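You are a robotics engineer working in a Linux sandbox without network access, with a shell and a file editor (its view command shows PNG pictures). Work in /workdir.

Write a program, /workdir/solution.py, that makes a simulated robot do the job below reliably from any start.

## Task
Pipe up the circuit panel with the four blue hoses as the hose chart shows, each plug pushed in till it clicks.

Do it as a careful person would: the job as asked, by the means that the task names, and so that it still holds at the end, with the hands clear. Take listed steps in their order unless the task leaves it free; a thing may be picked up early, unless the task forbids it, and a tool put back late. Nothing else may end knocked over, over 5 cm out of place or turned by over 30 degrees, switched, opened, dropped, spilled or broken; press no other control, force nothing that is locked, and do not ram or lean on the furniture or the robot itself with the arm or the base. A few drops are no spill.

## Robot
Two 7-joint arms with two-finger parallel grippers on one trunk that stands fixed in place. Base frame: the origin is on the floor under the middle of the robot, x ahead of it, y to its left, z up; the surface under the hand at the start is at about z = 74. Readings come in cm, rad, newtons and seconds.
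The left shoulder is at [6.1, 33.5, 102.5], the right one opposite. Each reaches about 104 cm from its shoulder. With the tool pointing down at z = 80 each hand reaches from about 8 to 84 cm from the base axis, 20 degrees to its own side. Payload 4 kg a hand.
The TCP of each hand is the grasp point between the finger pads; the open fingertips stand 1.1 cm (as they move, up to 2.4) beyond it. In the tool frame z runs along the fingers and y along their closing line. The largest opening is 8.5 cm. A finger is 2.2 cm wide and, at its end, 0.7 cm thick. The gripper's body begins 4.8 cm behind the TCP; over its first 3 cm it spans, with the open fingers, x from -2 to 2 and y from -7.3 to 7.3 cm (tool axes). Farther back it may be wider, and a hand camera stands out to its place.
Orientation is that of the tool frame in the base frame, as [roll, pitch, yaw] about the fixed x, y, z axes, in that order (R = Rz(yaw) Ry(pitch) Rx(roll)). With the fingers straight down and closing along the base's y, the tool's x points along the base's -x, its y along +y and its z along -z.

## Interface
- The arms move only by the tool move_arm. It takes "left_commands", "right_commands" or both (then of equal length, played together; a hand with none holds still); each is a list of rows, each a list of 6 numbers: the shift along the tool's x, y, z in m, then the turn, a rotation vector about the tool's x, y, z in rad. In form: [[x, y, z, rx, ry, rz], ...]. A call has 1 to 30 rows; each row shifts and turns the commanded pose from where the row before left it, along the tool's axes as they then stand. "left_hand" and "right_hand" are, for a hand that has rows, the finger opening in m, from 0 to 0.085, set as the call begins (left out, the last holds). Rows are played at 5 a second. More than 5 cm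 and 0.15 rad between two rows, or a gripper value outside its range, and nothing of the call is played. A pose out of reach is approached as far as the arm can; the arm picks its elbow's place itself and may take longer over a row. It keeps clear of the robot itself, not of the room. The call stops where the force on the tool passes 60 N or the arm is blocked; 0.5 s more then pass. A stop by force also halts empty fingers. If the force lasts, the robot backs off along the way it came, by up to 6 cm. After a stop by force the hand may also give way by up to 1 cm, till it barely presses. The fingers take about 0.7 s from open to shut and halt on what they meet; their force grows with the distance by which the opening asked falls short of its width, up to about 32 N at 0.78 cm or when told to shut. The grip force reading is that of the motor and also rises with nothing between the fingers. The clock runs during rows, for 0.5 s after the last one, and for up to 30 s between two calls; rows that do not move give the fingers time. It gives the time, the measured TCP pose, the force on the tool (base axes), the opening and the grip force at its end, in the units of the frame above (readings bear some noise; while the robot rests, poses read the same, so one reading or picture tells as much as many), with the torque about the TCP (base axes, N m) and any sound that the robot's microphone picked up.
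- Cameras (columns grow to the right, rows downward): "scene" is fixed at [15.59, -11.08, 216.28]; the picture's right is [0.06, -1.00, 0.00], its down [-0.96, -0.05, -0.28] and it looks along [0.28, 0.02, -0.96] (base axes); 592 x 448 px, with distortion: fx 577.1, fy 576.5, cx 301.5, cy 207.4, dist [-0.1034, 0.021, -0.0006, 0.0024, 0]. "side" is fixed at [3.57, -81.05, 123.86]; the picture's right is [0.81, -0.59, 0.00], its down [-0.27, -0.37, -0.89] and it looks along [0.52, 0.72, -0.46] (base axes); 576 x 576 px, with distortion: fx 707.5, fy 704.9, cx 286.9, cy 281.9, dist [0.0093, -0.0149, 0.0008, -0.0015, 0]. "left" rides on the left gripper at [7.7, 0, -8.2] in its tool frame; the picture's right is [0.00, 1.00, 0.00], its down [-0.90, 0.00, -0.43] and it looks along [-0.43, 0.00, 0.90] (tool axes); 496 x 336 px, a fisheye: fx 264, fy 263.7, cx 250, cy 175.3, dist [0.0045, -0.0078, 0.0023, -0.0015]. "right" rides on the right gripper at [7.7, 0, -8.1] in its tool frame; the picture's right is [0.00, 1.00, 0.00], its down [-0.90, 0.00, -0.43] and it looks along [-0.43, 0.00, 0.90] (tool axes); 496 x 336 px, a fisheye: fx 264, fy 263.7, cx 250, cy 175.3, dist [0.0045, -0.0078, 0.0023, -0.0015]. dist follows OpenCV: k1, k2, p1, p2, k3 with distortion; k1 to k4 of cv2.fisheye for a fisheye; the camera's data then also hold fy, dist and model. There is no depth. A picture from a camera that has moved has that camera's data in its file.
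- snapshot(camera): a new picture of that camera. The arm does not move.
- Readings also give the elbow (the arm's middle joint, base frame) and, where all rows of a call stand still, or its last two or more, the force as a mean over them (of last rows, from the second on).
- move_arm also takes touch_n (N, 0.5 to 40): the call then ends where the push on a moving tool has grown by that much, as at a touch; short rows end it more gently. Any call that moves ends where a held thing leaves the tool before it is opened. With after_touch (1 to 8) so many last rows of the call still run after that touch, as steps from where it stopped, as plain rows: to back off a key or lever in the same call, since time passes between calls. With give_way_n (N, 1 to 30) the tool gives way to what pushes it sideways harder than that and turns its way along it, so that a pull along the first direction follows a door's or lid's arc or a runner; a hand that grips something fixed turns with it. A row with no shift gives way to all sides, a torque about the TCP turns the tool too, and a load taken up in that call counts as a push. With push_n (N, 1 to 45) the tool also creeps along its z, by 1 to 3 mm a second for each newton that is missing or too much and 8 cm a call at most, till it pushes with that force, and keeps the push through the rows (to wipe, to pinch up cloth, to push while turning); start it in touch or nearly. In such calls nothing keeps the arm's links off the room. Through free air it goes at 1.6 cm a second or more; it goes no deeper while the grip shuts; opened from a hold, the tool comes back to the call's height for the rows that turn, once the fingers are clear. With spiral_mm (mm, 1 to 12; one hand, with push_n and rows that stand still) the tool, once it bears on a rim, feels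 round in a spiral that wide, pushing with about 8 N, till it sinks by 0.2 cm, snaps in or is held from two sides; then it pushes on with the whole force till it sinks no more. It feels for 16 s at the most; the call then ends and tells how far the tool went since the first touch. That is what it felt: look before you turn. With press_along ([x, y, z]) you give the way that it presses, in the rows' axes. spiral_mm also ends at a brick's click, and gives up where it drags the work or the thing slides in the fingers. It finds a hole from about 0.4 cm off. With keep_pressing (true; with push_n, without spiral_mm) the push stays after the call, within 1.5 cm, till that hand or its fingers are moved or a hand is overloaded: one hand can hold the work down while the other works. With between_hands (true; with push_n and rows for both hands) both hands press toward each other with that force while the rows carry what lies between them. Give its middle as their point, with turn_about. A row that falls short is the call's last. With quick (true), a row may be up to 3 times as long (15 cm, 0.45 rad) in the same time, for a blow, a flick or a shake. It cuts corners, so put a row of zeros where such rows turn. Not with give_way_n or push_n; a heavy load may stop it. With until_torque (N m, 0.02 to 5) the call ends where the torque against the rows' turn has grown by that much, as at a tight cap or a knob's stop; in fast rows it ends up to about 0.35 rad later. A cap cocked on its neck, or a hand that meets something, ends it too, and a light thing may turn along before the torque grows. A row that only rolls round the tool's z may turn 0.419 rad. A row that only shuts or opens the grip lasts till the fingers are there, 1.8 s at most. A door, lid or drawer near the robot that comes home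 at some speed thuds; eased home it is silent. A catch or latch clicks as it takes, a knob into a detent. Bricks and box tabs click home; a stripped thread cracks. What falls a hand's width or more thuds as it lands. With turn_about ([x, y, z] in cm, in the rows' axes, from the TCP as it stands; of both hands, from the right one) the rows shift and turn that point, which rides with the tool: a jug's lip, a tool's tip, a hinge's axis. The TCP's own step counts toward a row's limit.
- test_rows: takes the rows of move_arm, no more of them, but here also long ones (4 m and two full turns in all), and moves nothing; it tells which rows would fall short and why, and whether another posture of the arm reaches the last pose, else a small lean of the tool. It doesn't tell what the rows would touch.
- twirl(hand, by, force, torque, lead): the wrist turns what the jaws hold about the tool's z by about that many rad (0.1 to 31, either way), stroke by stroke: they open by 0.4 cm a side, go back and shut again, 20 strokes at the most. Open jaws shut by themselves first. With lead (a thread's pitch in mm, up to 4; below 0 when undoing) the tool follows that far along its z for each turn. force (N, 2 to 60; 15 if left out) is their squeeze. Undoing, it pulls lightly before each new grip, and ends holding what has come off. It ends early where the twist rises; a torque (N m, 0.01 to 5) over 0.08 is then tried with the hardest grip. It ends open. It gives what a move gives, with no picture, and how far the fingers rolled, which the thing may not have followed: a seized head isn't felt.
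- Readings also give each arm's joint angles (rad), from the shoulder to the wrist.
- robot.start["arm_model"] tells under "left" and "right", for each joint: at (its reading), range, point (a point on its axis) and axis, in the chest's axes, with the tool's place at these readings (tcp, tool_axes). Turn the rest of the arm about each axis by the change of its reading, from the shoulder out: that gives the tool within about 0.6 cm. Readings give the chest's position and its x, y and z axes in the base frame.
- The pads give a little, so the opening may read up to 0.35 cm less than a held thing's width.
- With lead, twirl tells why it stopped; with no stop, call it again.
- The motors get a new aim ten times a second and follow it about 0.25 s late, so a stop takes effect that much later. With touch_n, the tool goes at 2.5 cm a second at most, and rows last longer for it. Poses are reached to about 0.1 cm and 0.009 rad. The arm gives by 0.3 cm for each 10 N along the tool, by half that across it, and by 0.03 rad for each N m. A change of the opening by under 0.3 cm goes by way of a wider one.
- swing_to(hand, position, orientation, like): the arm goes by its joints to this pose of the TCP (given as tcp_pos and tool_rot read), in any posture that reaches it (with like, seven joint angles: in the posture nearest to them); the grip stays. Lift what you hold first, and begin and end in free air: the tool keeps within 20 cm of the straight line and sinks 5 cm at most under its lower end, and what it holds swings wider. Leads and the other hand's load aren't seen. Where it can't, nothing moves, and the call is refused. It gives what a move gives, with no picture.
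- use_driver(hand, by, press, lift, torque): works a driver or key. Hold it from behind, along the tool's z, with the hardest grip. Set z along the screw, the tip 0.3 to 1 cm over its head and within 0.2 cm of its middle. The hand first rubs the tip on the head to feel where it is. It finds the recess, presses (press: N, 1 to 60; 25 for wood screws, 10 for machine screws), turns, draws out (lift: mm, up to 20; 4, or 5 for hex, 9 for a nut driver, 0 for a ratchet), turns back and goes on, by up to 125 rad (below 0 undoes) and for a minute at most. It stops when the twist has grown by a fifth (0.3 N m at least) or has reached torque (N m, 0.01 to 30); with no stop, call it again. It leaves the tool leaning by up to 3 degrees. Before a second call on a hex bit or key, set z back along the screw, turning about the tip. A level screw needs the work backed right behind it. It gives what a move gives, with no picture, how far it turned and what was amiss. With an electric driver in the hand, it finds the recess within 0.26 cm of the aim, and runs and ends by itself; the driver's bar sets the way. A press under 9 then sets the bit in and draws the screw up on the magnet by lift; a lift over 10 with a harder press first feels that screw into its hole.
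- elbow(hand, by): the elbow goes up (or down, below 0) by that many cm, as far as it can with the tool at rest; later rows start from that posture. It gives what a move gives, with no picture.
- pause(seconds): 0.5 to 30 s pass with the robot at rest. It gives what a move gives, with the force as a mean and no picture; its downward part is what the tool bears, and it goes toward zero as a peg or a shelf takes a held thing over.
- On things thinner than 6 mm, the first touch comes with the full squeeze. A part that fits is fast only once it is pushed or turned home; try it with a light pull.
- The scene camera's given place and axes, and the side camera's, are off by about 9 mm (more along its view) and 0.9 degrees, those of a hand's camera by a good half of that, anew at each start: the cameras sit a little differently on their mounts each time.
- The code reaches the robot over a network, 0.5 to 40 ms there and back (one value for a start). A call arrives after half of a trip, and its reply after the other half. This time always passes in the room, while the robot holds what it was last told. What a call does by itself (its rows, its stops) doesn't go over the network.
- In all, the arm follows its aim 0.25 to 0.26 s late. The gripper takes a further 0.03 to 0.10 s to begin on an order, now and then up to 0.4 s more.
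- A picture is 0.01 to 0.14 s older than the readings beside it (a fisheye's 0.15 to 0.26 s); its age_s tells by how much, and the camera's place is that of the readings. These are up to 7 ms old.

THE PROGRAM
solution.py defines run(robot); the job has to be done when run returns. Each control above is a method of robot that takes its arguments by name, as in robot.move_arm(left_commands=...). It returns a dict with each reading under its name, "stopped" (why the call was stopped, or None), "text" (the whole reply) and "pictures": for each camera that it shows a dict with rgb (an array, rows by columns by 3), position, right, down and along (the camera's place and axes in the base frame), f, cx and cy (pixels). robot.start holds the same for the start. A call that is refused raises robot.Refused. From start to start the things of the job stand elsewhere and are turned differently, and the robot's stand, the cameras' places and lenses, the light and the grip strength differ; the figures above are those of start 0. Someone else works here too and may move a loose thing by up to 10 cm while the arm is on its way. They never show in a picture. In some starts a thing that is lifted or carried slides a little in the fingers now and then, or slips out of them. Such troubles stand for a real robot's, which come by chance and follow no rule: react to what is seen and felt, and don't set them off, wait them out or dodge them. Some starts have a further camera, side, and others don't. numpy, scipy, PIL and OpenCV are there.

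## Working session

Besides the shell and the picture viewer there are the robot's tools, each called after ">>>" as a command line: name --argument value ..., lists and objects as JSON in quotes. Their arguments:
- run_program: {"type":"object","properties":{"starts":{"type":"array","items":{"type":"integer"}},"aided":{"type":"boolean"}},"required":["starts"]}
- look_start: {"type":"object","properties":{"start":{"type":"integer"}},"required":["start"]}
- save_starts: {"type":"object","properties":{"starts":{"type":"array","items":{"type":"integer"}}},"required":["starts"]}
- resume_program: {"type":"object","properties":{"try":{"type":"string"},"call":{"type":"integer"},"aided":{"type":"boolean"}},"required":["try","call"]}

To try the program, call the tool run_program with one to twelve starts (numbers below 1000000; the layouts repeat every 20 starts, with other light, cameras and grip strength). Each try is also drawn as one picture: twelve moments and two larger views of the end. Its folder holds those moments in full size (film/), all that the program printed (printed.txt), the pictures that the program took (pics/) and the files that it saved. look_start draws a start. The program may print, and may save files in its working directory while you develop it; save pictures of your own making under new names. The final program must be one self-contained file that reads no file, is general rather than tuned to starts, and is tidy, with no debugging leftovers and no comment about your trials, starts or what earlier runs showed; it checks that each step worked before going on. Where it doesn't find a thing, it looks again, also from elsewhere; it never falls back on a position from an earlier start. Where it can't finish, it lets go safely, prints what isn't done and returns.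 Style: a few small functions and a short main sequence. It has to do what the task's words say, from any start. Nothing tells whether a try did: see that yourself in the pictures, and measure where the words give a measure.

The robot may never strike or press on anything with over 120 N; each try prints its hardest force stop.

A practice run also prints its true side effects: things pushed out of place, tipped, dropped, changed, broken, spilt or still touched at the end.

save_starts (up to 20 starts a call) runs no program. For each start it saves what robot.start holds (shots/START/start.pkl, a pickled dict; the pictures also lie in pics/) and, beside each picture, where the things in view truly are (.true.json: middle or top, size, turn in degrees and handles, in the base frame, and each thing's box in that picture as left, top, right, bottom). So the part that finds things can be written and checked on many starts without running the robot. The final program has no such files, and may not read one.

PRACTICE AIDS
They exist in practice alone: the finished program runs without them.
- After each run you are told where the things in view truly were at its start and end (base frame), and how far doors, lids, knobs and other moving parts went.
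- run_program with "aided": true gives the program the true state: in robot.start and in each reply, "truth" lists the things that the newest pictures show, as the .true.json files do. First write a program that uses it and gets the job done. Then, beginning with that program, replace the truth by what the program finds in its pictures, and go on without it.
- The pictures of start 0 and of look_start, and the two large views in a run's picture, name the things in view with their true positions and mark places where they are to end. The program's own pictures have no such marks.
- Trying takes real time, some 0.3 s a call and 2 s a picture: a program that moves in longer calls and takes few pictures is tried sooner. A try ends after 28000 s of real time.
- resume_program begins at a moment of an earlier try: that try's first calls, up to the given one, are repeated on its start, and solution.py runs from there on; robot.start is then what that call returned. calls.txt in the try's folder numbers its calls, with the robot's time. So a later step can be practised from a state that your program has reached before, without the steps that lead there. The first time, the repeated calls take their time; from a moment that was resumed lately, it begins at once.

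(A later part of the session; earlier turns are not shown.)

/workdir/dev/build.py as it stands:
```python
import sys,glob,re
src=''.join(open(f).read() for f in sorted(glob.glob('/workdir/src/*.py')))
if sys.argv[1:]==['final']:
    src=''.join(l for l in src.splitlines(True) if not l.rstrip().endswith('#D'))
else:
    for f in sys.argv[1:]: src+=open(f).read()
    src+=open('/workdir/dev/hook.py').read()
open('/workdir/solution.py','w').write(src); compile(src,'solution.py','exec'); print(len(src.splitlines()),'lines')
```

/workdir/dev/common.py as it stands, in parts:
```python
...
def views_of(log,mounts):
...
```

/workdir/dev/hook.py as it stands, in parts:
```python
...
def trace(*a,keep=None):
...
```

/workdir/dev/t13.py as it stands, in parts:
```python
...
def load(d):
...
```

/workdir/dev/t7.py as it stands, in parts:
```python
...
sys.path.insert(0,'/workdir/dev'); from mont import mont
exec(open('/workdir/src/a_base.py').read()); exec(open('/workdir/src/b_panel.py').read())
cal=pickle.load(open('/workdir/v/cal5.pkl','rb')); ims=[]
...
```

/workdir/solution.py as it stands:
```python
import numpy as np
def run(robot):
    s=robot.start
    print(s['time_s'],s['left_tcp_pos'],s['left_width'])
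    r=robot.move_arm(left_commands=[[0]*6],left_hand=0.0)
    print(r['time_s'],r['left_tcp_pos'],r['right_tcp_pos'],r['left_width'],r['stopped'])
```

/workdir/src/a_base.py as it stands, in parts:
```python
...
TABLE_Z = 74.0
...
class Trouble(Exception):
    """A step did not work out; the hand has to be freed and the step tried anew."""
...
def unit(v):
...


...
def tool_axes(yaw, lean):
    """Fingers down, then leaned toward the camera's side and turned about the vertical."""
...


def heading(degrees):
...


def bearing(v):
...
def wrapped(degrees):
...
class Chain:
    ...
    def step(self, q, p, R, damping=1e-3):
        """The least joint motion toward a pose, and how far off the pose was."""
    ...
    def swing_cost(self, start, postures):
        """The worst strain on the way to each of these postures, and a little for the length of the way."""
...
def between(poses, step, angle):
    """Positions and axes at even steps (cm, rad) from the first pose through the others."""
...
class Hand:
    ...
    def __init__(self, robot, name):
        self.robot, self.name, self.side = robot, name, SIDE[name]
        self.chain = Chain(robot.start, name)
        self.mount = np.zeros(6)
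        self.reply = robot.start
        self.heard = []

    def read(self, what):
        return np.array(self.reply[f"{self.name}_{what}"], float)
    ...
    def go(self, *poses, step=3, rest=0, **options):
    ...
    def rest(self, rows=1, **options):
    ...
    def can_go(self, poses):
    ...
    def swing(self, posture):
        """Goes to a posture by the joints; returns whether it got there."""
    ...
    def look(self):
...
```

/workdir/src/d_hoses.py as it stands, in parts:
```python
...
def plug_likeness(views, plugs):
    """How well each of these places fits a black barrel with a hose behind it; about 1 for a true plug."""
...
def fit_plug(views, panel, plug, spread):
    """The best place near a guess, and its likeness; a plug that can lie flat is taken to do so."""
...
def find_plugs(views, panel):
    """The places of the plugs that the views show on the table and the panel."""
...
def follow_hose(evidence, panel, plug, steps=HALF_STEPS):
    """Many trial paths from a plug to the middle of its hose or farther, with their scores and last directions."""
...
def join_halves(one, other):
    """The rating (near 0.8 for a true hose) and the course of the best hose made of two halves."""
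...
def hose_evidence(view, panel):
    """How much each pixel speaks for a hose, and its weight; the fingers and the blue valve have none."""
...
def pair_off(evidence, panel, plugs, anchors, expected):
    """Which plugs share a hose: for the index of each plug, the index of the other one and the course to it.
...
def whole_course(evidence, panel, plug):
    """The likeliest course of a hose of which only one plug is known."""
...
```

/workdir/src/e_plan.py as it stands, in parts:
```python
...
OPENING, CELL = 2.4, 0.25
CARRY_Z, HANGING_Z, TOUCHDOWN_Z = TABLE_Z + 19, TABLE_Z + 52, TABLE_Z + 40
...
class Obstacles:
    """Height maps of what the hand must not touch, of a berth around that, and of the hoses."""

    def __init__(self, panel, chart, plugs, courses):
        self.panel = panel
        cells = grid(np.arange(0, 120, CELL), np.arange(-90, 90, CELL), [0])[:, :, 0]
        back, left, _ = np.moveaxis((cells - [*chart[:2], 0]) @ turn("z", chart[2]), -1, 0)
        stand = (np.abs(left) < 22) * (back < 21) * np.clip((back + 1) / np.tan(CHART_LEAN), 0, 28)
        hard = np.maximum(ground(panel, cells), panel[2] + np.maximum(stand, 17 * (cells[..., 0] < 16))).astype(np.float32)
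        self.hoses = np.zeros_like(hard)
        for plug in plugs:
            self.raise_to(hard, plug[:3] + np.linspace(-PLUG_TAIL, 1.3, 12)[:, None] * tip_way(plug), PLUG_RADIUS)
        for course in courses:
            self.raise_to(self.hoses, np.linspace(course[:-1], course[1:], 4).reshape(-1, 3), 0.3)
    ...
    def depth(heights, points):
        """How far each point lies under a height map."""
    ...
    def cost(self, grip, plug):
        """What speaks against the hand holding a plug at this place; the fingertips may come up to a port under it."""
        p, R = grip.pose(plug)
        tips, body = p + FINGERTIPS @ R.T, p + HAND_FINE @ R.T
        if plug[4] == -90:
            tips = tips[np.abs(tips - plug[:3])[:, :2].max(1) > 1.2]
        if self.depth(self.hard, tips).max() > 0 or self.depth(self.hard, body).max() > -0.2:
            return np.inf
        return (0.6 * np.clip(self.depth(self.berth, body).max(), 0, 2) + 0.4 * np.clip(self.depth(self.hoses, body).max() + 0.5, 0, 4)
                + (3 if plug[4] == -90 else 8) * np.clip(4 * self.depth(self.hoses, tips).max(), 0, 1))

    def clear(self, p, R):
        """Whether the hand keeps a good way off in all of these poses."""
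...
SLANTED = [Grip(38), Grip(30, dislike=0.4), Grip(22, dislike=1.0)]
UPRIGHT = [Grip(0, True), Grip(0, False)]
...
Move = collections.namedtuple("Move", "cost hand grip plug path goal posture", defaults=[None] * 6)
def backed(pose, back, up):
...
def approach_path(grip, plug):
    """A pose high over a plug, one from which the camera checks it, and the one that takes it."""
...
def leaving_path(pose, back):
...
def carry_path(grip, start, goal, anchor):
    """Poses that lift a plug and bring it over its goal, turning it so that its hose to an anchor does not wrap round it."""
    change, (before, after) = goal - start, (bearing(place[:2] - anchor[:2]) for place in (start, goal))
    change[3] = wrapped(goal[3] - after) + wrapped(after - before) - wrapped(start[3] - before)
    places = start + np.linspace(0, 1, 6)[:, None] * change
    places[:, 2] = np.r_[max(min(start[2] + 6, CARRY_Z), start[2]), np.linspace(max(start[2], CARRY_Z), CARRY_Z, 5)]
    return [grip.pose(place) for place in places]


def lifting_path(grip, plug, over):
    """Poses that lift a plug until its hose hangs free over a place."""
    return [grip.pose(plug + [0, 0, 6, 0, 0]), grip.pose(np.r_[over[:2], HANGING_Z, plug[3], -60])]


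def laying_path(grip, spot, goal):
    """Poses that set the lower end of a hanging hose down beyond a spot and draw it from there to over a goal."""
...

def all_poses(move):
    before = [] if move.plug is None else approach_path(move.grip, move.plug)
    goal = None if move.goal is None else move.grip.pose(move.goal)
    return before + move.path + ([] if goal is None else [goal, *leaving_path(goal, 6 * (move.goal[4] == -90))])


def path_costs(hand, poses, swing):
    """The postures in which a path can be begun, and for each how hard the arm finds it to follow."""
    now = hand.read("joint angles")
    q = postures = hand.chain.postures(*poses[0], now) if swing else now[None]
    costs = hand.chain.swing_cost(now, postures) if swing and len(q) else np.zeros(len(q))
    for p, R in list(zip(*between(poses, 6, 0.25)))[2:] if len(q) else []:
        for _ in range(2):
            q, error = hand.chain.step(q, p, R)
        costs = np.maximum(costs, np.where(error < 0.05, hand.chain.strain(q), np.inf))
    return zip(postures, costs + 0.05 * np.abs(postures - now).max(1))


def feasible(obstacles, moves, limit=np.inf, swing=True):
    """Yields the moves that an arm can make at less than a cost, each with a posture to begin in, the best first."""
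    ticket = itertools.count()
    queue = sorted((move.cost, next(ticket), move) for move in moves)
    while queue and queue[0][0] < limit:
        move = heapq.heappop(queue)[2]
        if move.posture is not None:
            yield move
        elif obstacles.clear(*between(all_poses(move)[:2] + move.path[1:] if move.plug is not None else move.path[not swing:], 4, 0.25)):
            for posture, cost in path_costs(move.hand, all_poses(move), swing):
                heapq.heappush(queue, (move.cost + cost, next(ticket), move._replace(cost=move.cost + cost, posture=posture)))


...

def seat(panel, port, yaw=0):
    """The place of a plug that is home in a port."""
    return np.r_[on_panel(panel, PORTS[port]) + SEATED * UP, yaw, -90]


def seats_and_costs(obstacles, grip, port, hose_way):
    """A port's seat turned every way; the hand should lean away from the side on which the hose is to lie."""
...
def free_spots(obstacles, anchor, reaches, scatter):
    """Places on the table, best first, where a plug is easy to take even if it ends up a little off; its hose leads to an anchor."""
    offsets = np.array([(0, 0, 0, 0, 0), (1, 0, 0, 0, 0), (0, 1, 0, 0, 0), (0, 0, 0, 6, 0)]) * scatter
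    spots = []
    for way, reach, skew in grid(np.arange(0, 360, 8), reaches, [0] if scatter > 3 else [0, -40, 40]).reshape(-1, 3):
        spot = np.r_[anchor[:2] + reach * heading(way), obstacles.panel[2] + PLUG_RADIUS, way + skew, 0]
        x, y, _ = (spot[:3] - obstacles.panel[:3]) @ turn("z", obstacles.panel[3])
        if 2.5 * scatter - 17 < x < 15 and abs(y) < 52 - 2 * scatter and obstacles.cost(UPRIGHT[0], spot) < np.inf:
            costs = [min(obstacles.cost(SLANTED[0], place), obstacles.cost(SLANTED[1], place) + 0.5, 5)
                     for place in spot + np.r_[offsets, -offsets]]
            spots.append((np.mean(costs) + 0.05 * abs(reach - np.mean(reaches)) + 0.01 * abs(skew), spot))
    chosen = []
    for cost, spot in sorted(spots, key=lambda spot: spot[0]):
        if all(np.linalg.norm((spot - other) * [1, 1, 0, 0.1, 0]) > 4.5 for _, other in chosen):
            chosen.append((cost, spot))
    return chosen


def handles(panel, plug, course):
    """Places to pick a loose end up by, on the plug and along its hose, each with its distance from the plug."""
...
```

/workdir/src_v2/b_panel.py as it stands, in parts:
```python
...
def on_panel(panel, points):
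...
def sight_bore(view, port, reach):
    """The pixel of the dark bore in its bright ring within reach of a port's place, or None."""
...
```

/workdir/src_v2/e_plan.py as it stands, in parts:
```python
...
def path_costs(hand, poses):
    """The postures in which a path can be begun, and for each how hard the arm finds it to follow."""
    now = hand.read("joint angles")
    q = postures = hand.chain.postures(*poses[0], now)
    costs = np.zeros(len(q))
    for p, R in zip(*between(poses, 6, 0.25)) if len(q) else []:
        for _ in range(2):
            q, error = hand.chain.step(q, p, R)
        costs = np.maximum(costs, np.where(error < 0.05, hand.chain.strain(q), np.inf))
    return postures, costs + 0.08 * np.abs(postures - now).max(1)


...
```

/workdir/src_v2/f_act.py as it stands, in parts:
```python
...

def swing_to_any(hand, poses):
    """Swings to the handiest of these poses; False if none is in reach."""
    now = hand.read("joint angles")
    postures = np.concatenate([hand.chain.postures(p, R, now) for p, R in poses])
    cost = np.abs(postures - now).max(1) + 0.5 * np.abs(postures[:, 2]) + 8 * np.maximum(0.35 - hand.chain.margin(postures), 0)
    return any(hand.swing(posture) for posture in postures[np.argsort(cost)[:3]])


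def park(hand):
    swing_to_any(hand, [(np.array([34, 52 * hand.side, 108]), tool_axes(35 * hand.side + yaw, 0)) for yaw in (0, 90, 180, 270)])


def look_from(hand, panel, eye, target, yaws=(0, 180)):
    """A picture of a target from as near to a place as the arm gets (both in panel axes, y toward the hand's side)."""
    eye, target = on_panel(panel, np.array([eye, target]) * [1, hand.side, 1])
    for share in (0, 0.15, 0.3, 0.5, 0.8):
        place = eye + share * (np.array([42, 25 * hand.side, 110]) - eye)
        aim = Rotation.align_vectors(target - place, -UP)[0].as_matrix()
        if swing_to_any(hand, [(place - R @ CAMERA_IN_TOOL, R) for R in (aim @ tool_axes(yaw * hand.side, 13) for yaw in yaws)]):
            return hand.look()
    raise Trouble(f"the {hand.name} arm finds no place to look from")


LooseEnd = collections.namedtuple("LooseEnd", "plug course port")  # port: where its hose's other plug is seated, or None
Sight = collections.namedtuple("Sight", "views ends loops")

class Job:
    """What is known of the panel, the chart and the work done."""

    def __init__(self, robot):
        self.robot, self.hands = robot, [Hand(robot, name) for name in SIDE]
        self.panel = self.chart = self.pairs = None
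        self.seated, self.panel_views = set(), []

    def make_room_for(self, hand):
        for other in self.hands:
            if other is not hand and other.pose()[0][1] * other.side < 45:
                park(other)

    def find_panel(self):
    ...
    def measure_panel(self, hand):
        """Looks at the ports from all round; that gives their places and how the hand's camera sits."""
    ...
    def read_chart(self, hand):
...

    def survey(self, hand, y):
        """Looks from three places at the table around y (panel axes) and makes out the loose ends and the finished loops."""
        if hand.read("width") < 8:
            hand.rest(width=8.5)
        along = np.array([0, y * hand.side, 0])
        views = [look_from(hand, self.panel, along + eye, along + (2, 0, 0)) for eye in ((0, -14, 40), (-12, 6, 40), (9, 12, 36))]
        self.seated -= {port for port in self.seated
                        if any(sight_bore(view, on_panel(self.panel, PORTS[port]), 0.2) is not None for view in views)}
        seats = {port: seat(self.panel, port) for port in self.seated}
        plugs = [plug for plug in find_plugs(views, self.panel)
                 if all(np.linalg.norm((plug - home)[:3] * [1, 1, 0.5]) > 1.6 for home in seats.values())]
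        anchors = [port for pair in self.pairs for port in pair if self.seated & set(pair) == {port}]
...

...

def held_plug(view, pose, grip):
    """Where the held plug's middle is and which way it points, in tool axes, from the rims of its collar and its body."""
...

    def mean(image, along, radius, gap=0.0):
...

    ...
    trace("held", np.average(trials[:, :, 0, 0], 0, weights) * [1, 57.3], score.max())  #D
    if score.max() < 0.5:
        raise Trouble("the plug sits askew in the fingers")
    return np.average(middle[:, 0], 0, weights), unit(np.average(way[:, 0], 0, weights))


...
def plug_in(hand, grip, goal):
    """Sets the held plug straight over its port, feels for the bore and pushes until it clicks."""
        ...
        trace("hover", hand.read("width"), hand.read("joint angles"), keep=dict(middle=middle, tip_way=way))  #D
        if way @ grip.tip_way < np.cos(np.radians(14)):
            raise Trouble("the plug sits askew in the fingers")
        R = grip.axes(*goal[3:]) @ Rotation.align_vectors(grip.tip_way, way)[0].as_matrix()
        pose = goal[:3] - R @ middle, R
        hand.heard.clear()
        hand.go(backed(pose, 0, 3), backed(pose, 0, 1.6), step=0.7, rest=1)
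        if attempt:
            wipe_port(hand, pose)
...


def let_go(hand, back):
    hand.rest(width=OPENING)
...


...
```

```bash
cd /workdir && python - <<'EOF'
s=open('src/e_plan.py').read()
s=s.replace('''def all_poses(move):
    before = [] if move.plug is None else approach_path(move.grip, move.plug)
    goal = None if move.goal is None else move.grip.pose(move.goal)
    return before + move.path + ([] if goal is None else [goal, *leaving_path(goal, 6 * (move.goal[4] == -90))])
''','''def poses_of(move):
    """All poses of a move, and those of them that lie in free air."""
    before = [] if move.plug is None else approach_path(move.grip, move.plug)
    goal = None if move.goal is None else move.grip.pose(move.goal)
    after = [] if goal is None else [goal, *leaving_path(goal, 6 * (move.goal[4] == -90))]
    return before + move.path + after, before[:2] + move.path
''')
s=s.replace("list(zip(*between(poses, 6, 0.25)))[2:] if","zip(*between(poses, 6, 0.25)) if")
old=s[s.index('def feasible('):s.index('def seat(')]
s=s.replace(old,'''def best_moves(obstacles, moves, count=5, swing=True):
    """The best few moves that an arm can make, each with the posture to begin in."""
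    ticket, found = itertools.count(), []
    queue = sorted((move.cost, next(ticket), move) for move in moves)
    while queue and queue[0][0] < np.inf and len(found) < count:
        move = heapq.heappop(queue)[2]
        poses, free = poses_of(move)
        if move.posture is not None:
            found.append(move)
        elif obstacles.clear(*between(free, 4, 0.25)):
            for posture, cost in path_costs(move.hand, poses, swing):
                heapq.heappush(queue, (move.cost + cost, next(ticket), move._replace(cost=move.cost + cost, posture=posture)))
    return found


def best_of(plans):
    return sorted(itertools.chain(*plans), key=lambda move: move.cost)[:6]


''')
s=s.replace('''    """Height maps of what the hand must not touch, of a berth around that, and of the hoses."""

    def __init__(self, panel, chart, plugs, courses):
        self.panel = panel
''','''    """Height maps of what the hand must not touch, of a berth around that, and of the hoses; also the places already tried."""

    def __init__(self, panel, chart, plugs, courses, tried):
        self.panel, self.tried = panel, tried
''')
s=s.replace('''        return (0.6 * np.clip(self.depth(self.berth, body).max(), 0, 2) + 0.4 * np.clip(self.depth(self.hoses, body).max() + 0.5, 0, 4)
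                + (3 if plug[4] == -90 else 8) * np.clip(4 * self.depth(self.hoses, tips).max(), 0, 1))
''','''        tries = sum(np.linalg.norm((plug - place)[:2]) < 1.2 and abs(wrapped(plug[3] - place[3])) < 25 for place in self.tried)
        return (0.6 * np.clip(self.depth(self.berth, body).max(), 0, 2) + 0.4 * np.clip(self.depth(self.hoses, body).max() + 0.5, 0, 4)
                + (3 if plug[4] == -90 else 8) * np.clip(4 * self.depth(self.hoses, tips).max(), 0, 1) + grip.dislike + 1.5 * tries)
''')
s=s.replace('''            costs = [min(obstacles.cost(SLANTED[0], place), obstacles.cost(SLANTED[1], place) + 0.5, 5)
                     for place in spot + np.r_[offsets, -offsets]]
''','''            costs = [min(5, *(obstacles.cost(grip, place) for grip in SLANTED[:2])) for place in spot + np.r_[offsets, -offsets]]
''')
s=s.replace("np.r_[max(min(start[2] + 6, CARRY_Z), start[2]), ","np.r_[max(min(start[2] + 8, CARRY_Z), start[2]), ")
s=s.replace("grip.pose(plug + [0, 0, 6, 0, 0])","grip.pose(plug + [0, 0, 8, 0, 0])")
open('src/e_plan.py','w').write(s)

s=open('src/a_base.py').read()
s=s.replace('''        self.heard = []
''','''        self.heard = []
        self.load = None  # while it holds a hose: the grip, and where the hose's other end is
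''')
open('src/a_base.py','w').write(s)

s=open('src/f_act.py').read()
old=s[s.index('def swing_to_any('):s.index('def look_from(')]
s=s.replace(old,'''def swing_to_any(hand, poses):
    """Swings to the handiest of these poses; False if none is in reach."""
    now = hand.read("joint angles")
    postures = np.concatenate([hand.chain.postures(p, R, now) for p, R in poses])
    costs = hand.chain.swing_cost(now, postures) + 0.3 * np.abs(postures - now).max(1) + 0.15 * np.abs(postures[:, 2])
    return any(hand.swing(postures[k]) for k in np.argsort(costs)[:3] if costs[k] < np.inf)


def park(hand):
    swing_to_any(hand, [(np.array([22, 58 * hand.side, 112]), tool_axes(55 * hand.side + yaw, 0)) for yaw in (0, 90, 180, 270)])


''')
old=s[s.index('LooseEnd = '):s.index('class Job:')]
s=s.replace(old,'''# plug: None if only the hose is seen; port: where the hose's other plug is seated, or None; hose: a number that both its ends share
LooseEnd = collections.namedtuple("LooseEnd", "plug course port hose")
Sight = collections.namedtuple("Sight", "hand views ends loops")


''')
s=s.replace('''        self.seated, self.panel_views = set(), []
''','''        self.seated, self.panel_views, self.tried = set(), [], []
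        self.focus = None  # where the next loose plug is expected
''')
s=s.replace("other.pose()[0][1] * other.side < 45","other.pose()[0][1] * other.side < 56")
old=s[s.index('    def survey(self, hand, y):'):s.index('def held_plug(')]
s=s.replace(old,'''    def survey(self):
        """Looks from three places at the table toward the focus and makes out the loose ends and the finished loops."""
        y = 0.7 * (self.focus[1] - self.panel[1])
        hand = self.hands[int(self.panel[1] + y < 0)]
        self.make_room_for(hand)
        hand.rest(width=8.5)
        along = np.array([0, y * hand.side, 0])
        views = [look_from(hand, self.panel, along + eye, along + (2, 0, 0)) for eye in ((0, -14, 40), (-12, 6, 40), (9, 12, 36))]
        self.seated -= {port for port in self.seated
                        if any(sight_bore(view, on_panel(self.panel, PORTS[port]), 0.2) is not None for view in views)}
        evidence = [(view, hose_evidence(view, self.panel)) for view in views]
        loops = [join_halves(*(follow_hose(evidence, self.panel, seat(self.panel, port)) for port in pair))[1]
                 for pair in self.pairs if self.seated >= set(pair)]
        ends = list(self.loose_ends(views, evidence))
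        trace("survey", hand.name, len(self.seated), *[f"{'?' * (end.plug is None)}{np.round((end.course[0, :2] if end.plug is None else end.plug[[0, 1, 3, 4]]) - [*self.panel[:2], 0, 0][:2 + 2 * (end.plug is not None)]).astype(int).tolist()}{end.port or end.hose}" for end in ends], keep=dict(ends=[tuple(e) for e in ends], loops=loops, panel=self.panel, chart=self.chart, pairs=self.pairs, focus=self.focus, seated=set(self.seated), mounts={h.name: h.mount.copy() for h in self.hands}))  #D
        return Sight(hand, views, ends, loops)

    def loose_ends(self, views, evidence):
        plugs = [plug for plug in find_plugs(views, self.panel)
                 if all(np.linalg.norm((plug - seat(self.panel, port))[:3] * [1, 1, 0.5]) > 1.6 for port in self.seated)]
        ports = [None] * len(plugs) + [port for pair in self.pairs for port in pair if self.seated & set(pair) == {port}]
        anchors = [seat(self.panel, port) for port in ports if port]
        partners = pair_off(evidence, self.panel, plugs, anchors, self.focus[:2])
        for i, (plug, port) in enumerate(zip(plugs + anchors, ports)):
            j, course = partners.get(i) or (i, whole_course(evidence, self.panel, plug))
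            if port is None:
                yield LooseEnd(plug, course, ports[j], min(i, j))
            elif i == j:
                yield LooseEnd(None, course[::-1], port, i)

    def obstacles(self, sight, end=None, plugs=()):
        """What is in the way; of a loose end's own hose only the far part counts."""
        plugs = [*plugs, *(seat(self.panel, port) for port in self.seated),
                 *(other.plug for other in sight.ends if other is not end and other.plug is not None)]
        courses = {other.hose: other.course for other in sight.ends} | ({end.hose: end.course[HALF_STEPS:]} if end else {})
        return Obstacles(self.panel, self.chart, plugs, [*courses.values(), *sight.loops], self.tried)


# ---------------------------------------------------------------- handling a plug

def check(good, trouble):
    if not good:
        raise Trouble(trouble)


def holds_plug(hand):
    return 1.0 < hand.read("width") < 1.45


def begin(job, moves):
    """Swings to the start of the best move that its arm accepts as a whole, and returns this move."""
    for move in moves:
        job.make_room_for(move.hand)
        if move.hand.swing(move.posture) and move.hand.can_go(poses_of(move)[0]):
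            job.tried += [place for place in (move.plug, move.goal) if place is not None and (place is move.plug or place[4] == -90)]
            return move
        trace("not accepted", move.hand.name, move.posture)  #D
    raise Trouble("the arm does not get there")


def take(job, sight, move, anchor, by_plug=True):
    """Checks the move's plug from close by and grips it, gently at first; or grips a hose."""
    hand, place = move.hand, move.plug
    check(hand.go(approach_path(move.grip, place)[1], step=4.5, width=OPENING, rest=1), "the way to the plug is barred")
    if by_plug:
        view = hand.look()
        place, _ = fit_plug([view, *sight.views], job.panel, place, 0.15)
        trace("check", place - move.plug, plug_likeness([view], place[None])[0], keep=dict(plug=place))  #D
        check(plug_likeness([view], place[None])[0] > 0.5, "the plug is no longer where it was")
    pose = move.grip.pose(place)
    hand.go(backed(pose, 0, 1.8), step=2.5, rest=1, touch_n=10) and hand.go(pose, step=0.45, touch_n=8)
    trace("down", hand.pose()[0] - pose[0], hand.read("ft_force"))  #D
    check(hand.pose()[0][2] < pose[0][2] + 0.35, "something lies under the fingers")
    for width in (1.2, 0.5) if by_plug else (1.2, 0.1):
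        hand.rest(width=width)
        trace("width", hand.read("width"), hand.read("grip_force"))  #D
        check(hand.read("width") < 1.45, "the fingers meet more than the plug")
    check(holds_plug(hand) if by_plug else 0.17 < hand.read("width") < 0.7, "the fingers missed")
    hand.load = move.grip, anchor


def carry(hand, path):
    check(hand.go(*path, rest=1) and holds_plug(hand), "the plug was lost or caught on the way")


''')
s=s.replace('''    if score.max() < 0.5:
        raise Trouble("the plug sits askew in the fingers")
''','''    check(score.max() > 0.5, "the plug sits askew in the fingers")
''')
s=s.replace('''        if way @ grip.tip_way < np.cos(np.radians(14)):
            raise Trouble("the plug sits askew in the fingers")
''','''        check(way @ grip.tip_way > np.cos(np.radians(14)), "the plug sits askew in the fingers")
''')
s=s.replace('''        hand.go(backed(pose, 0, 3), backed(pose, 0, 1.6), step=0.7, rest=1)
''','''        check(hand.go(backed(pose, 0, 3), backed(pose, 0, 1.6), step=0.7, rest=1, touch_n=10), "the way to the port is barred")
''')
old=s[s.index('def let_go('):]
s=s.replace(old,'''def let_go(hand, back=0):
    hand.rest(width=OPENING)
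    hand.load = None
    hand.go(*leaving_path(hand.pose(), back), step=2.5)


def put_down(move):
    """Follows a move's path and sets the load down at its goal; if it is held up, it is set down where it is."""
    hand, pose = move.hand, move.grip.pose(move.goal)
    if hand.go(*move.path, backed(pose, 0, 1.5), touch_n=7):
        hand.go(pose, step=0.45, touch_n=5)
        let_go(hand)
    else:
        lower_and_let_go(hand)


def lower_and_let_go(hand):
    hand.go(backed(hand.pose(), 0, TABLE_Z + 3 - hand.pose()[0][2]), step=0.5, touch_n=4)
    let_go(hand)
''')
open('src/f_act.py','w').write(s)
EOF
cat > src/g_main.py <<'EOF'


# ---------------------------------------------------------------- choosing the next move

EASY = 3.0  # the most that may speak against taking a plug as it lies


def easy_grips(obstacles, plug):
    """The slanted grips, with their costs, that take a plug without trouble."""
    costs = [] if plug is None or plug[4] else [(grip, obstacles.cost(grip, plug)) for grip in SLANTED]
    return [(grip, cost) for grip, cost in costs if cost < EASY]


def plan_lifting(hand, obstacles, plug, course, count=5):
    """Moves that take a plug and lift its whole hose off the table."""
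    middle = np.clip(course.mean(0)[:2], obstacles.panel[:2] - (4, 42), obstacles.panel[:2] + (12, 42))
    return best_moves(obstacles, [
        Move(cost + 0.03 * abs(middle[1] - obstacles.panel[1]) + 0.05 * abs(shift), hand, grip, plug, lifting_path(grip, plug, middle + (shift, 0)))
        for grip, cost in easy_grips(obstacles, plug) for shift in (0, 6, -6)], count)


def plan_second_plug(job, obstacles, plug, first, second, count=5):
    """Moves that take a plug to the second port while its hose is seated in the first; the loop is to lie off the free ports."""
    later = [seat(job.panel, port) for pair in job.pairs for port in pair if port not in {first, second, *job.seated}]
    away = unit((seat(job.panel, first) + seat(job.panel, second) - 2 * np.mean(later, 0))[:2]) if later else np.zeros(2)
    return best_moves(obstacles, [
        Move(take_cost + cost, hand, grip, plug, carry_path(grip, plug, goal, seat(job.panel, first)), goal)
        for grip, take_cost in easy_grips(obstacles, plug) for goal, cost in seats_and_costs(obstacles, grip, second, away)
        if cost < np.inf for hand in job.hands], count)


def judge_spots(spots, plan):
    """The first few spots, each with the cost of the move that `plan` finds from there added, the best first."""
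    judged = [(cost + min([move.cost for move in plan(spot)] + [10]), spot) for cost, spot in spots[:5]]
    return sorted(judged, key=lambda spot: spot[0])


def plan_laying(job, sight, hand, grip, pair):
    """Moves that lay a hanging hose from a free spot to one port of a pair, each with that port and that spot."""
    obstacles, options = job.obstacles(sight), []
    for first, second in (pair, pair[::-1]):
        later = job.obstacles(sight, None, [seat(job.panel, first)])
        spots = [spot for spot in free_spots(later, seat(job.panel, first), (25, 28, 31), 4) if (spot[1][1] - job.panel[1]) * hand.side > 0]
        for cost, spot in judge_spots(spots, lambda spot: plan_second_plug(job, later, spot, first, second, 1))[:2]:
            moves = best_moves(obstacles, [Move(cost + more, hand, grip, None, laying_path(grip, spot, goal), goal)
                                           for goal, more in seats_and_costs(obstacles, grip, first, heading(spot[3]))], 3)
            options += [(move, first, spot) for move in moves]
            trace("laying", first, spot - [*job.panel[:3], 0, 0], cost, [(round(m.cost, 1), int(m.goal[3])) for m in moves])  #D
    return sorted(options, key=lambda option: option[0].cost)[:6]


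def anchor_of(job, end):
    return seat(job.panel, end.port) if end.port else end.course[HALF_STEPS]


def plan_lay_out(job, sight, pair, end):
    """Moves that pick an awkward end up by its plug or its hose and lay it where it is easy to take."""
    obstacles, anchor = job.obstacles(sight, end), anchor_of(job, end)
    if end.port:
        spots = judge_spots(free_spots(obstacles, anchor, (23, 27, 31), 2),
                            lambda spot: plan_second_plug(job, obstacles, spot, end.port, pair[pair[0] == end.port], 1))
    else:
        spots = judge_spots(free_spots(obstacles, anchor, (12, 18, 24), 2)[::3],
                            lambda spot: plan_lifting(sight.hand, obstacles, spot, end.course, 1))
    moves, with_plug = [], job.obstacles(sight, end, [] if end.plug is None else [end.plug])
    for (handle, distance), grip in itertools.product(handles(job.panel, end.plug, end.course), UPRIGHT):
        take_cost = (with_plug if distance else obstacles).cost(grip, handle) + 0.2 * distance + bool(distance)
        for cost, spot in spots[:3] if take_cost < np.inf else []:
            spare = HOSE_LENGTH - distance - 6 - np.linalg.norm((spot - anchor)[:2]) if end.port else 0
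            over, goal = (spot - np.r_[max(back, -spare) * unit((spot - anchor)[:2]), 0, 0, 0] for back in (0, min(distance, 5)))
            path = carry_path(grip, handle, over, anchor) + [backed(grip.pose(over), 0, 4 + min(distance, 8))]
            moves += [Move(take_cost + cost + obstacles.cost(grip, goal), hand, grip, handle, path, goal) for hand in job.hands]
    return best_moves(obstacles, moves)


# ---------------------------------------------------------------- the steps of the job

def finish_plug(job, move, port):
    plug_in(move.hand, move.grip, move.goal)
    job.seated.add(port)
    let_go(move.hand, 6)


def end_of(move, ends):
    return min(ends, key=lambda end: np.linalg.norm(end.course[:HALF_STEPS] - move.plug[:3], axis=1).min())


def plug_first_end(job, sight, pair, lifts):
    """Lifts a free hose, lays its lower end ready on the table and plugs the upper one in."""
    lift = begin(job, lifts)
    hand, hose = lift.hand, end_of(lift, sight.ends).hose
    trace("lift", lift.cost, lift.plug - [*job.panel[:3], 0, 0], lift.grip.slant)  #D
    take(job, sight, lift, lift.path[-1][0])
    carry(hand, lift.path)
    options = plan_laying(job, sight._replace(ends=[end for end in sight.ends if end.hose != hose]), hand, lift.grip, pair)
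    lay = begin(job, [option[0] for option in options])
    _, port, job.focus = next(option for option in options if option[0] is lay)
    trace("lay", port, job.focus - [*job.panel[:3], 0, 0], lay.cost, lay.goal[3], lay.posture)  #D
    hand.load = lay.grip, job.focus
    for _ in range(4):  #D
        job.robot.snapshot(camera=hand.name), hand.rest(5)  #D
    carry(hand, lay.path[1:])
    finish_plug(job, lay, port)


def plug_second_end(job, sight, pair, end, moves):
    move = begin(job, moves)
    trace("second", move.hand.name, move.cost, move.goal[3], move.grip.slant, move.posture)  #D
    take(job, sight, move, anchor_of(job, end))
    carry(move.hand, move.path)
    finish_plug(job, move, pair[pair[0] == end.port])


def lay_out(job, sight, ends, moves):
    check(moves, "the hose cannot be taken where it lies")
    move = begin(job, moves)
    end = end_of(move, ends)
    trace("lay out", move.hand.name, move.cost, move.plug - [*job.panel[:3], 0, 0], move.goal - [*job.panel[:3], 0, 0], move.plug is end.plug)  #D
    take(job, sight, move, anchor_of(job, end), move.plug is end.plug)
    job.focus = move.goal
    put_down(move)


def free_hand(job, hand, sight):
    """Lays a plug that the hand still holds on a free spot, lets go and rises."""
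    if hand.load and holds_plug(hand):
        (grip, anchor), obstacles = hand.load, job.obstacles(sight._replace(ends=[]))
        start = grip.place(*hand.pose())
        moves = [Move(cost, hand, grip, None, carry_path(grip, start, spot, anchor), spot)
                 for cost, spot in free_spots(job.obstacles(sight), anchor, (16, 22, 28), 2)]
        move = next((move for move in best_moves(obstacles, moves, swing=False) if hand.can_go(poses_of(move)[0])), None)
        trace("put back", None if move is None else move.goal - [*job.panel[:3], 0, 0])  #D
        put_down(move) if move else lower_and_let_go(hand)
        job.focus = hand.pose()[0]
    elif hand.load or hand.pose()[0][2] < CARRY_Z:
        job.focus = hand.pose()[0]
        let_go(hand) if job.focus[2] < CARRY_Z + 5 else setattr(hand, "load", None)


def advance(job, sight, pair, attempt):
    """Does the next step toward joining a pair of ports."""
    if job.seated & set(pair):
        ends = [end for end in sight.ends if end.port in pair]
    else:
        ends = [end for end in sight.ends if end.port is None and abs(end.plug[1] - job.focus[1]) < 32]
    if not ends:
        job.focus = on_panel(job.panel, (0, 31 * (attempt % 3 - 1), 0))
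    elif ends[0].plug is None and np.linalg.norm((ends[0].course[0] - job.focus[:3])[:2]) > 10:
        job.focus = ends[0].course[0]
    elif ends[0].port and (moves := plan_second_plug(job, job.obstacles(sight, ends[0]), ends[0].plug, ends[0].port, pair[pair[0] == ends[0].port])):
        plug_second_end(job, sight, pair, ends[0], moves)
    elif not ends[0].port and (moves := best_of(plan_lifting(sight.hand, job.obstacles(sight, end), end.plug, end.course) for end in ends)):
        plug_first_end(job, sight, pair, moves)
    else:
        lay_out(job, sight, ends, best_of(plan_lay_out(job, sight, pair, end) for end in ends))


def connect(job, pair, side):
    """Joins a pair of ports with a hose from one side of the panel, looking afresh before each step."""
    job.focus = on_panel(job.panel, (0, 31 * side, 0))
    for attempt in range(10):
        if job.seated >= set(pair):
            return
        sight = job.survey()
        try:
            advance(job, sight, pair, attempt)
        except Trouble as trouble:
            trace("TROUBLE", trouble)  #D
            for hand in job.hands:
                free_hand(job, hand, sight)


def run(robot):
    job = Job(robot)
    job.find_panel()
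    for hand in job.hands[::-1]:
        job.measure_panel(hand)
    job.read_chart(job.hands[0])
    job.pairs.sort(key=lambda pair: -sum(PORTS[port][1] for port in pair))
    for pair, side in zip(job.pairs, (1, 1, -1, -1)):
        connect(job, pair, side)
        if not job.seated >= set(pair): break  #D
    job.focus = job.panel
    job.survey()
    for hand in job.hands:
        park(hand)
    print("seated", len(job.seated), sorted(set(PORTS) - job.seated - {"G"}))
EOF
python dev/build.py; cat dev/t17.py | head -40
```

```text
1230 lines
exec(open('/workdir/dev/common.py').read())
class Fake:
    Refused=ValueError
for s in map(int,sys.argv[1:]):
    log=pickle.load(open(f'runs/006_start{s}/log.pkl','rb')); kept=pickle.load(open(f'runs/006_start{s}/kept.pkl','rb'))
    S=[(i,k) for i,t,k in kept if t=='survey']; mounts=S[-1][1]['mounts']
    r=Fake(); r.start=log[0][2]; job=Job(r); job.panel=S[-1][1]['panel']; job.chart=S[-1][1]['chart']
    job.pairs=[('AIR','P'),('REAR','A'),('B','IN'),('FRONT','OUT')]
    print('== start',s,job.panel)
    for hand,pairs in zip(job.hands,(job.pairs[:2],job.pairs[2:])):
        i=next(i for i,k in S if log[i][1]['camera']==hand.name)
        V,_=views_of(log[:i+1],mounts); V=V[-3:]; hand.reply=V[-1].reply
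        it=iter(V); look_from=lambda *a,**k: next(it)
        keep=set(job.seated); job.seated=set(); t=time.time(); sight=job.survey(hand,22*hand.side); job.seated=keep; print('  t',round(time.time()-t,1))
        sight=sight._replace(ends=[e for e in sight.ends if (e.plug[1]-job.panel[1])*hand.side>-5 and np.abs(e.plug[1]-job.panel[1])>15])
        for pair in pairs:
            ends=sorted(sight.ends,key=lambda end: end.course[:,1].mean()*hand.side)[:2]
            t=time.time(); L=[(plan_lifting(job,hand,sight,e),e) for e in ends]; print(pair,'lift',[round(float(l[0].cost),2) for l in L],'t',round(time.time()-t,1))
            lift,end=min(L,key=lambda o:o[0].cost)
            t=time.time(); lay,port,spot=plan_laying(job,hand,sight,end,lift.grip or next(iter(SLANTED)),pair); print('  ->',port,lay.posture,'t',round(time.time()-t,1))
            sight=sight._replace(ends=[e for e in sight.ends if all(e is not x for x in ends)])
            job.seated.add(port); second=pair[pair[0]==port]
            e=LooseEnd(spot,np.zeros((2,3)),port); m=plan_second_plug(hand,job.obstacles(sight,e),job.panel,spot,second); print('  second',second,round(m.cost,2),m.goal is not None and m.goal[3],m.posture)
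            job.seated.add(second)
```

```bash
cd /workdir && cat > dev/t29.py <<'EOF'
exec(open('/workdir/dev/common.py').read())
class Fake:
    Refused=ValueError
_tr=trace
def trace(*a,keep=None):
    if a[0] in ('survey',) or '-v' in sys.argv: print(*a)
for s in [a for a in sys.argv[1:] if a!='-v']:
    log=pickle.load(open(f'runs/007_start{s}/log.pkl','rb')); kept=pickle.load(open(f'runs/007_start{s}/kept.pkl','rb'))
    S=[(i,k) for i,t,k in kept if t=='survey']; mounts=S[-1][1]['mounts']
    r=Fake(); r.start=log[0][2]; job=Job(r); job.panel=S[-1][1]['panel']; job.chart=S[-1][1]['chart']
    job.pairs=[('AIR','P'),('REAR','A'),('B','IN'),('FRONT','OUT')]; job.make_room_for=lambda h:None
    print('== start',s,job.panel); loops=[]
    for hand,pairs in zip(job.hands,(job.pairs[:2],job.pairs[2:])):
        hand.rest=lambda *a,**k:None
        i=next(i for i,k in S if log[i][1]['camera']==hand.name)
        V,_=views_of(log[:i+1],mounts); V=V[-3:]; hand.reply=V[-1].reply
        it=iter(V); look_from=lambda *a,**k: next(it)
        job.focus=on_panel(job.panel,(0,31*hand.side,0))
        keep=set(job.seated); job.seated=set(); t=time.time(); sight=job.survey(); job.seated=keep; print('  t',round(time.time()-t,1))
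        sight=sight._replace(ends=[e for e in sight.ends if abs(e.plug[1]-job.focus[1])<18])
        for pair in pairs:
            sight=sight._replace(loops=loops); ends=sight.ends
            t=time.time(); L=best_of(plan_lifting(hand,job.obstacles(sight,e),e.plug,e.course) for e in ends); print(pair,'lift',[round(float(l.cost),2) for l in L],'t',round(time.time()-t,1),end=' ')
            if not L:
                t=time.time(); M=best_of(plan_lay_out(job,sight,pair,e) for e in ends); print('layout',[(round(m.cost,1),m.plug-[*job.panel[:3],0,0],m.goal-[*job.panel[:3],0,0]) for m in M[:1]],round(time.time()-t,1))
            hose=end_of(L[0],ends).hose if L else ends[0].hose
            sight=sight._replace(ends=[e for e in ends if e.hose!=hose])
            t=time.time(); O=plan_laying(job,sight,hand,L[0].grip if L else SLANTED[0],pair); lay,port,spot=O[0]; print('->',port,round(lay.cost,1),lay.goal[3],(spot-[*job.panel[:3],0,0])[[0,1,3]].round(),'t',round(time.time()-t,1),end=' ')
            job.seated.add(port); second=pair[pair[0]==port]
            t=time.time(); M=plan_second_plug(job,job.obstacles(sight),spot,port,second); print('second',[(m.hand.name[0],round(float(m.cost),1),int(m.goal[3]),m.grip.slant) for m in M[:2]],'t',round(time.time()-t,1))
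            job.seated.add(second)
            a,b=(seat(job.panel,p)[:3] for p in pair); n=np.cross(unit(b-a),UP); n*=np.sign(n@[-0.5,1,0]); u=np.linspace(0,1,61)[:,None]
            c=a+(b-a)*u+n*16*np.sin(np.pi*u)**1.2; c[:,2]=np.interp(u[:,0],[0,.08,.2,.4,.6,.8,.92,1],[83,86,84,76,76,84,86,83]); loops=loops+[c]
EOF
(python dev/t29.py 0 19 > v/o1.txt 2>&1 &) ; python dev/t29.py 9 16 > v/o2.txt 2>&1; sleep 20; cat v/o1.txt v/o2.txt | sed 's/np.float64//g' | cut -c1-230
```

```text
== start 0 [47.1  -6.78 73.87  0.16]
survey left 0 [-9, 25, 195, 0]0 [-10, 30, 195, 0]0 [-5, 37, 196, 0]2 [-6, 42, 197, 0]2
  t 2.3
('AIR', 'P') lift [1.28, 1.28, 1.3, 1.3, 1.32, 1.59] t 0.3 -> AIR 3.0 225.0 [ 8. 43. 96.] t 6.1 second [('l', 0.7, 225, 38), ('l', 0.8, 225, 38)] t 1.1
('REAR', 'A') lift [1.59, 1.61, 1.61, 1.64, 1.65, 1.93] t 0.1 -> REAR 8.3 225.0 [ -1.  32. 112.] t 5.2 second [('l', 4.0, 225, 38), ('l', 4.0, 225, 38)] t 1.9
survey right 0 [-9, -37, 219, 0]0 [-12, -34, 218, 0]0 [1, -30, 195, 0]2 [11, 14, 258, -91]3 [3, -34, 194, 0]2 [0, 4, 272, -71]3
  t 2.8
('B', 'IN') lift [1.72, 1.75, 1.79, 1.85, 1.86, 1.91] t 0.4 -> IN 1.6 135.0 [  1. -44. 272.] t 3.3 second [('r', 1.0, 285, 38), ('r', 1.1, 285, 38)] t 0.3
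('FRONT', 'OUT') lift [1.91, 1.92, 1.93, 1.96, 1.99, 2.03] t 0.2 -> FRONT 1.8 135.0 [ 12. -41. 272.] t 5.4 second [('r', 1.1, 255, 38), ('r', 1.1, 270, 38)] t 0.5
== start 19 [37.07 13.17 74.01  0.1 ]
survey left 0 [-5, 31, 201, 0]0 [7, 38, 160, 0]1 [5, 34, 160, 0]1 [-3, 26, 201, 0]0
  t 1.7
('AIR', 'P') lift [1.55, 1.55, 1.56, 1.56, 1.57, 1.57] t 0.2 -> AIR 2.4 270.0 [ -5.  42. 120.] t 8.4 second [('l', 0.7, 255, 38), ('l', 2.1, 75, 38)] t 1.3
('REAR', 'A') lift [1.64, 1.64, 1.65, 1.65, 1.66, 1.66] t 0.1 -> A 10.0 240.0 [ 9. 27. 72.] t 3.7 second [('l', 5.2, 60, 38), ('l', 5.5, 75, 38)] t 1.3
survey right 0 [-10, -29, 157, 0]0 [-6, -26, 156, 0]0 [0, -30, 157, 0]2 [-2, -34, 158, 0]2 [11, 15, 77, -81]4 [0, 0, 288, -79]5
  t 5.6
('B', 'IN') lift [2.03, 2.04, 2.05, 2.05, 2.06] t 0.2 -> B 7.9 270.0 [ -7. -32. 256.] t 3.9 second [('r', 2.3, 315, 30), ('r', 2.3, 315, 30)] t 0.2
('FRONT', 'OUT') lift [2.07, 2.08, 2.1, 2.11, 2.12, 2.13] t 0.2 -> FRONT 4.4 240.0 [  4. -40. 256.] t 7.0 second [('r', 1.2, 300, 38), ('r', 1.2, 285, 38)] t 0.5
== start 9 [42.1  13.21 74.13  0.21]
survey left 0 [-5, 39, 162, 0]0 [-7, 28, 192, 0]1 [-8, 33, 197, 0]1 [-5, 42, 165, 0]0 [2, -30, 151, 0]4 [-11, -31, 217, 0]5
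  t 4.3
('AIR', 'P') lift [1.69, 1.69, 1.69, 1.7, 1.71, 1.71] t 0.2 -> AIR 3.0 255.0 [  4.  43. 104.] t 8.5 second [('l', 2.1, 75, 38), ('l', 2.1, 90, 38)] t 1.5
('REAR', 'A') lift [1.8, 1.82, 1.84, 1.87, 1.92, 2.61] t 0.1 -> A 9.1 225.0 [ 9. 27. 72.] t 4.6 second [('l', 4.7, 120, 38), ('l', 4.8, 120, 38)] t 1.6
survey right 0 [-9, -34, 199, 0]0 [-11, -31, 198, 0]0 [-2, -35, 172, 0]2 [6, -25, 114, 0]2
  t 3.6
('B', 'IN') lift [1.15, 1.16, 1.16, 1.19, 1.19, 1.2] t 0.2 -> IN 1.9 165.0 [ 12. -38. 296.] t 3.5 second [('r', 1.1, 285, 38), ('r', 1.1, 285, 38)] t 0.4
('FRONT', 'OUT') lift [1.2, 1.21, 1.21, 1.22, 1.24, 1.53] t 0.1 -> FRONT 2.0 150.0 [ 12. -41. 272.] t 6.6 second [('r', 1.1, 270, 38), ('r', 1.1, 285, 38)] t 0.5
== start 16 [42.09 -1.79 73.94  0.1 ]
survey left 0 [0, 39, 182, 0]0 [0, 34, 182, 0]0 [-10, 31, 179, 0]2 [-10, 26, 177, 0]2
  t 2.8
('AIR', 'P') lift [1.16, 1.17, 1.18, 1.2, 1.2, 1.52] t 0.2 -> AIR 2.4 255.0 [  1.  38. 112.] t 10.6 second [('l', 0.9, 225, 38), ('l', 1.3, 240, 38)] t 1.5
('REAR', 'A') lift [1.52, 1.53, 1.53, 1.57, 1.57, 1.79] t 0.2 -> A 9.8 195.0 [ 9. 27. 72.] t 6.7 second [('l', 4.7, 120, 38), ('l', 4.7, 120, 38)] t 2.0
survey right 0 [-1, -40, 206, 0]0 [-9, -26, 209, 0]1 [1, -44, 206, 0]0 [-12, -22, 210, 0]1 [0, 5, 272, -81]4
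  t 4.4
('B', 'IN') lift [1.77, 1.77, 1.78, 1.79, 1.79, 1.8] t 0.2 -> B 5.2 165.0 [ 12. -30. 296.] t 3.2 second [('r', 1.0, 300, 30), ('r', 1.0, 300, 38)] t 0.4
('FRONT', 'OUT') lift [2.07, 2.09, 2.1, 2.14, 2.17] t 0.1 -> FRONT 5.6 240.0 [  4. -40. 256.] t 4.6 second [('r', 1.1, 270, 38), ('r', 1.1, 285, 38)] t 0.5
```

```bash
cd /workdir && python - <<'EOF'
s=open('src/g_main.py').read()
s=s.replace('''    later = [seat(job.panel, port) for pair in job.pairs for port in pair if port not in {first, second, *job.seated}]
    away = unit((seat(job.panel, first) + seat(job.panel, second) - 2 * np.mean(later, 0))[:2]) if later else np.zeros(2)
''','''    anchor = seat(job.panel, first)
    across = heading(bearing(seat(job.panel, second) - anchor) + 90)
    away = across * np.sign(sum(across @ (anchor - seat(job.panel, port))[:2] for port in job.free_ports() - {first, second}))
''')
s=s.replace("carry_path(grip, plug, goal, seat(job.panel, first)), goal)","carry_path(grip, plug, goal, anchor), goal)")
s=s.replace("(25, 28, 31), 4)","(22, 25, 28, 31), 4)")
s=s.replace('''    for pair, side in zip(job.pairs, (1, 1, -1, -1)):
        connect(job, pair, side)
        if not job.seated >= set(pair): break  #D
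''','''    for k, side in ((1, -1), (0, -1), (2, 1), (3, 1)):
        connect(job, job.pairs[k], side)
        if not job.seated >= set(job.pairs[k]): break  #D
''')
s=s.replace("key=lambda pair: -sum(","key=lambda pair: sum(")
s=s.replace('''    for hand in job.hands[::-1]:
        job.measure_panel(hand)
    job.read_chart(job.hands[0])''','''    for hand in job.hands:
        job.measure_panel(hand)
    job.read_chart(job.hands[1])''')
s=s.replace('sorted(set(PORTS) - job.seated - {"G"})','sorted(job.free_ports())')
open('src/g_main.py','w').write(s)
s=open('src/f_act.py').read()
s=s.replace('''    def make_room_for(self, hand):''','''    def free_ports(self):
        return set(sum(self.pairs, ())) - self.seated

    def make_room_for(self, hand):''')
open('src/f_act.py','w').write(s)
s=open('dev/t29.py').read()
s=s.replace("job.pairs=[('AIR','P'),('REAR','A'),('B','IN'),('FRONT','OUT')]","job.pairs=[('B','IN'),('FRONT','OUT'),('REAR','A'),('AIR','P')]").replace("zip(job.hands,(","zip(job.hands[::-1],(")
s=s.replace("n*=np.sign(n@[-0.5,1,0])","n*=np.sign(n@[-0.5,-1,0])")
open('dev/t29.py','w').write(s)
EOF
(python dev/t29.py 0 19 > v/o1.txt 2>&1 &) ; python dev/t29.py 9 16 > v/o2.txt 2>&1; sleep 20; cat v/o1.txt v/o2.txt | sed 's/np.float64//g; s/lift \[[^]]*\] t [0-9.]*//' | grep -v -E "^survey|^  t" | cut -c1-230
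```

```text
== start 0 [47.1  -6.78 73.87  0.16]
('B', 'IN')  -> IN 2.1 120.0 [  1. -44. 272.] t 7.6 second [('r', 1.7, 285, 38), ('r', 1.7, 285, 38)] t 0.9
('FRONT', 'OUT')  -> FRONT 2.2 135.0 [ 12. -41. 272.] t 6.1 second [('r', 1.5, 240, 38), ('r', 1.5, 240, 38)] t 0.3
('REAR', 'A')  -> REAR 2.8 210.0 [12. 34. 88.] t 2.5 second [('l', 1.0, 105, 30), ('l', 1.0, 105, 30)] t 0.2
('AIR', 'P')  -> AIR 2.5 225.0 [  4.  42. 104.] t 5.7 second [('l', 1.1, 75, 38), ('l', 1.1, 90, 38)] t 0.4
== start 19 [37.07 13.17 74.01  0.1 ]
('B', 'IN')  -> B 8.2 270.0 [ -7. -32. 256.] t 8.9 second [('r', 2.6, 315, 30), ('r', 2.6, 315, 30)] t 0.1
('FRONT', 'OUT')  -> FRONT 5.4 240.0 [  4. -40. 256.] t 11.3 second [('r', 2.1, 285, 38), ('r', 2.1, 285, 38)] t 0.7
('REAR', 'A')  -> REAR 4.2 240.0 [12. 34. 88.] t 2.7 second [('l', 1.3, 90, 30), ('l', 1.3, 90, 30)] t 0.2
('AIR', 'P')  -> AIR 2.1 240.0 [12. 43. 88.] t 5.9 second [('l', 1.1, 75, 38), ('l', 1.1, 90, 38)] t 0.3
== start 9 [42.1  13.21 74.13  0.21]
('B', 'IN')  -> IN 2.5 165.0 [ 12. -38. 296.] t 9.2 second [('r', 1.7, 285, 38), ('r', 1.7, 285, 38)] t 1.3
('FRONT', 'OUT')  -> FRONT 3.3 135.0 [  4. -40. 256.] t 8.8 second [('r', 1.9, 270, 38), ('r', 1.9, 270, 38)] t 0.6
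('REAR', 'A')  -> REAR 5.9 255.0 [ -1.  32. 112.] t 2.4 second [('l', 1.3, 90, 38), ('l', 1.3, 90, 38)] t 0.2
('AIR', 'P')  -> AIR 2.1 240.0 [12. 43. 88.] t 6.4 second [('l', 1.1, 75, 38), ('l', 1.1, 90, 38)] t 0.4
== start 16 [42.09 -1.79 73.94  0.1 ]
('B', 'IN')  -> IN 2.6 105.0 [  1. -41. 272.] t 6.5 second [('r', 1.6, 285, 38), ('r', 1.6, 285, 38)] t 0.8
('FRONT', 'OUT')  -> FRONT 6.3 240.0 [  4. -40. 256.] t 6.2 second [('r', 1.7, 255, 38), ('r', 1.7, 255, 38)] t 0.3
('REAR', 'A')  -> REAR 3.1 225.0 [12. 34. 88.] t 2.3 second [('l', 1.2, 90, 30), ('l', 1.3, 90, 30)] t 0.2
('AIR', 'P')  -> AIR 1.8 210.0 [12. 43. 88.] t 5.2 second [('l', 1.1, 75, 38), ('l', 1.1, 90, 38)] t 0.4
```

```bash
cd /workdir
python dev/build.py
```

```text
1234 lines
```

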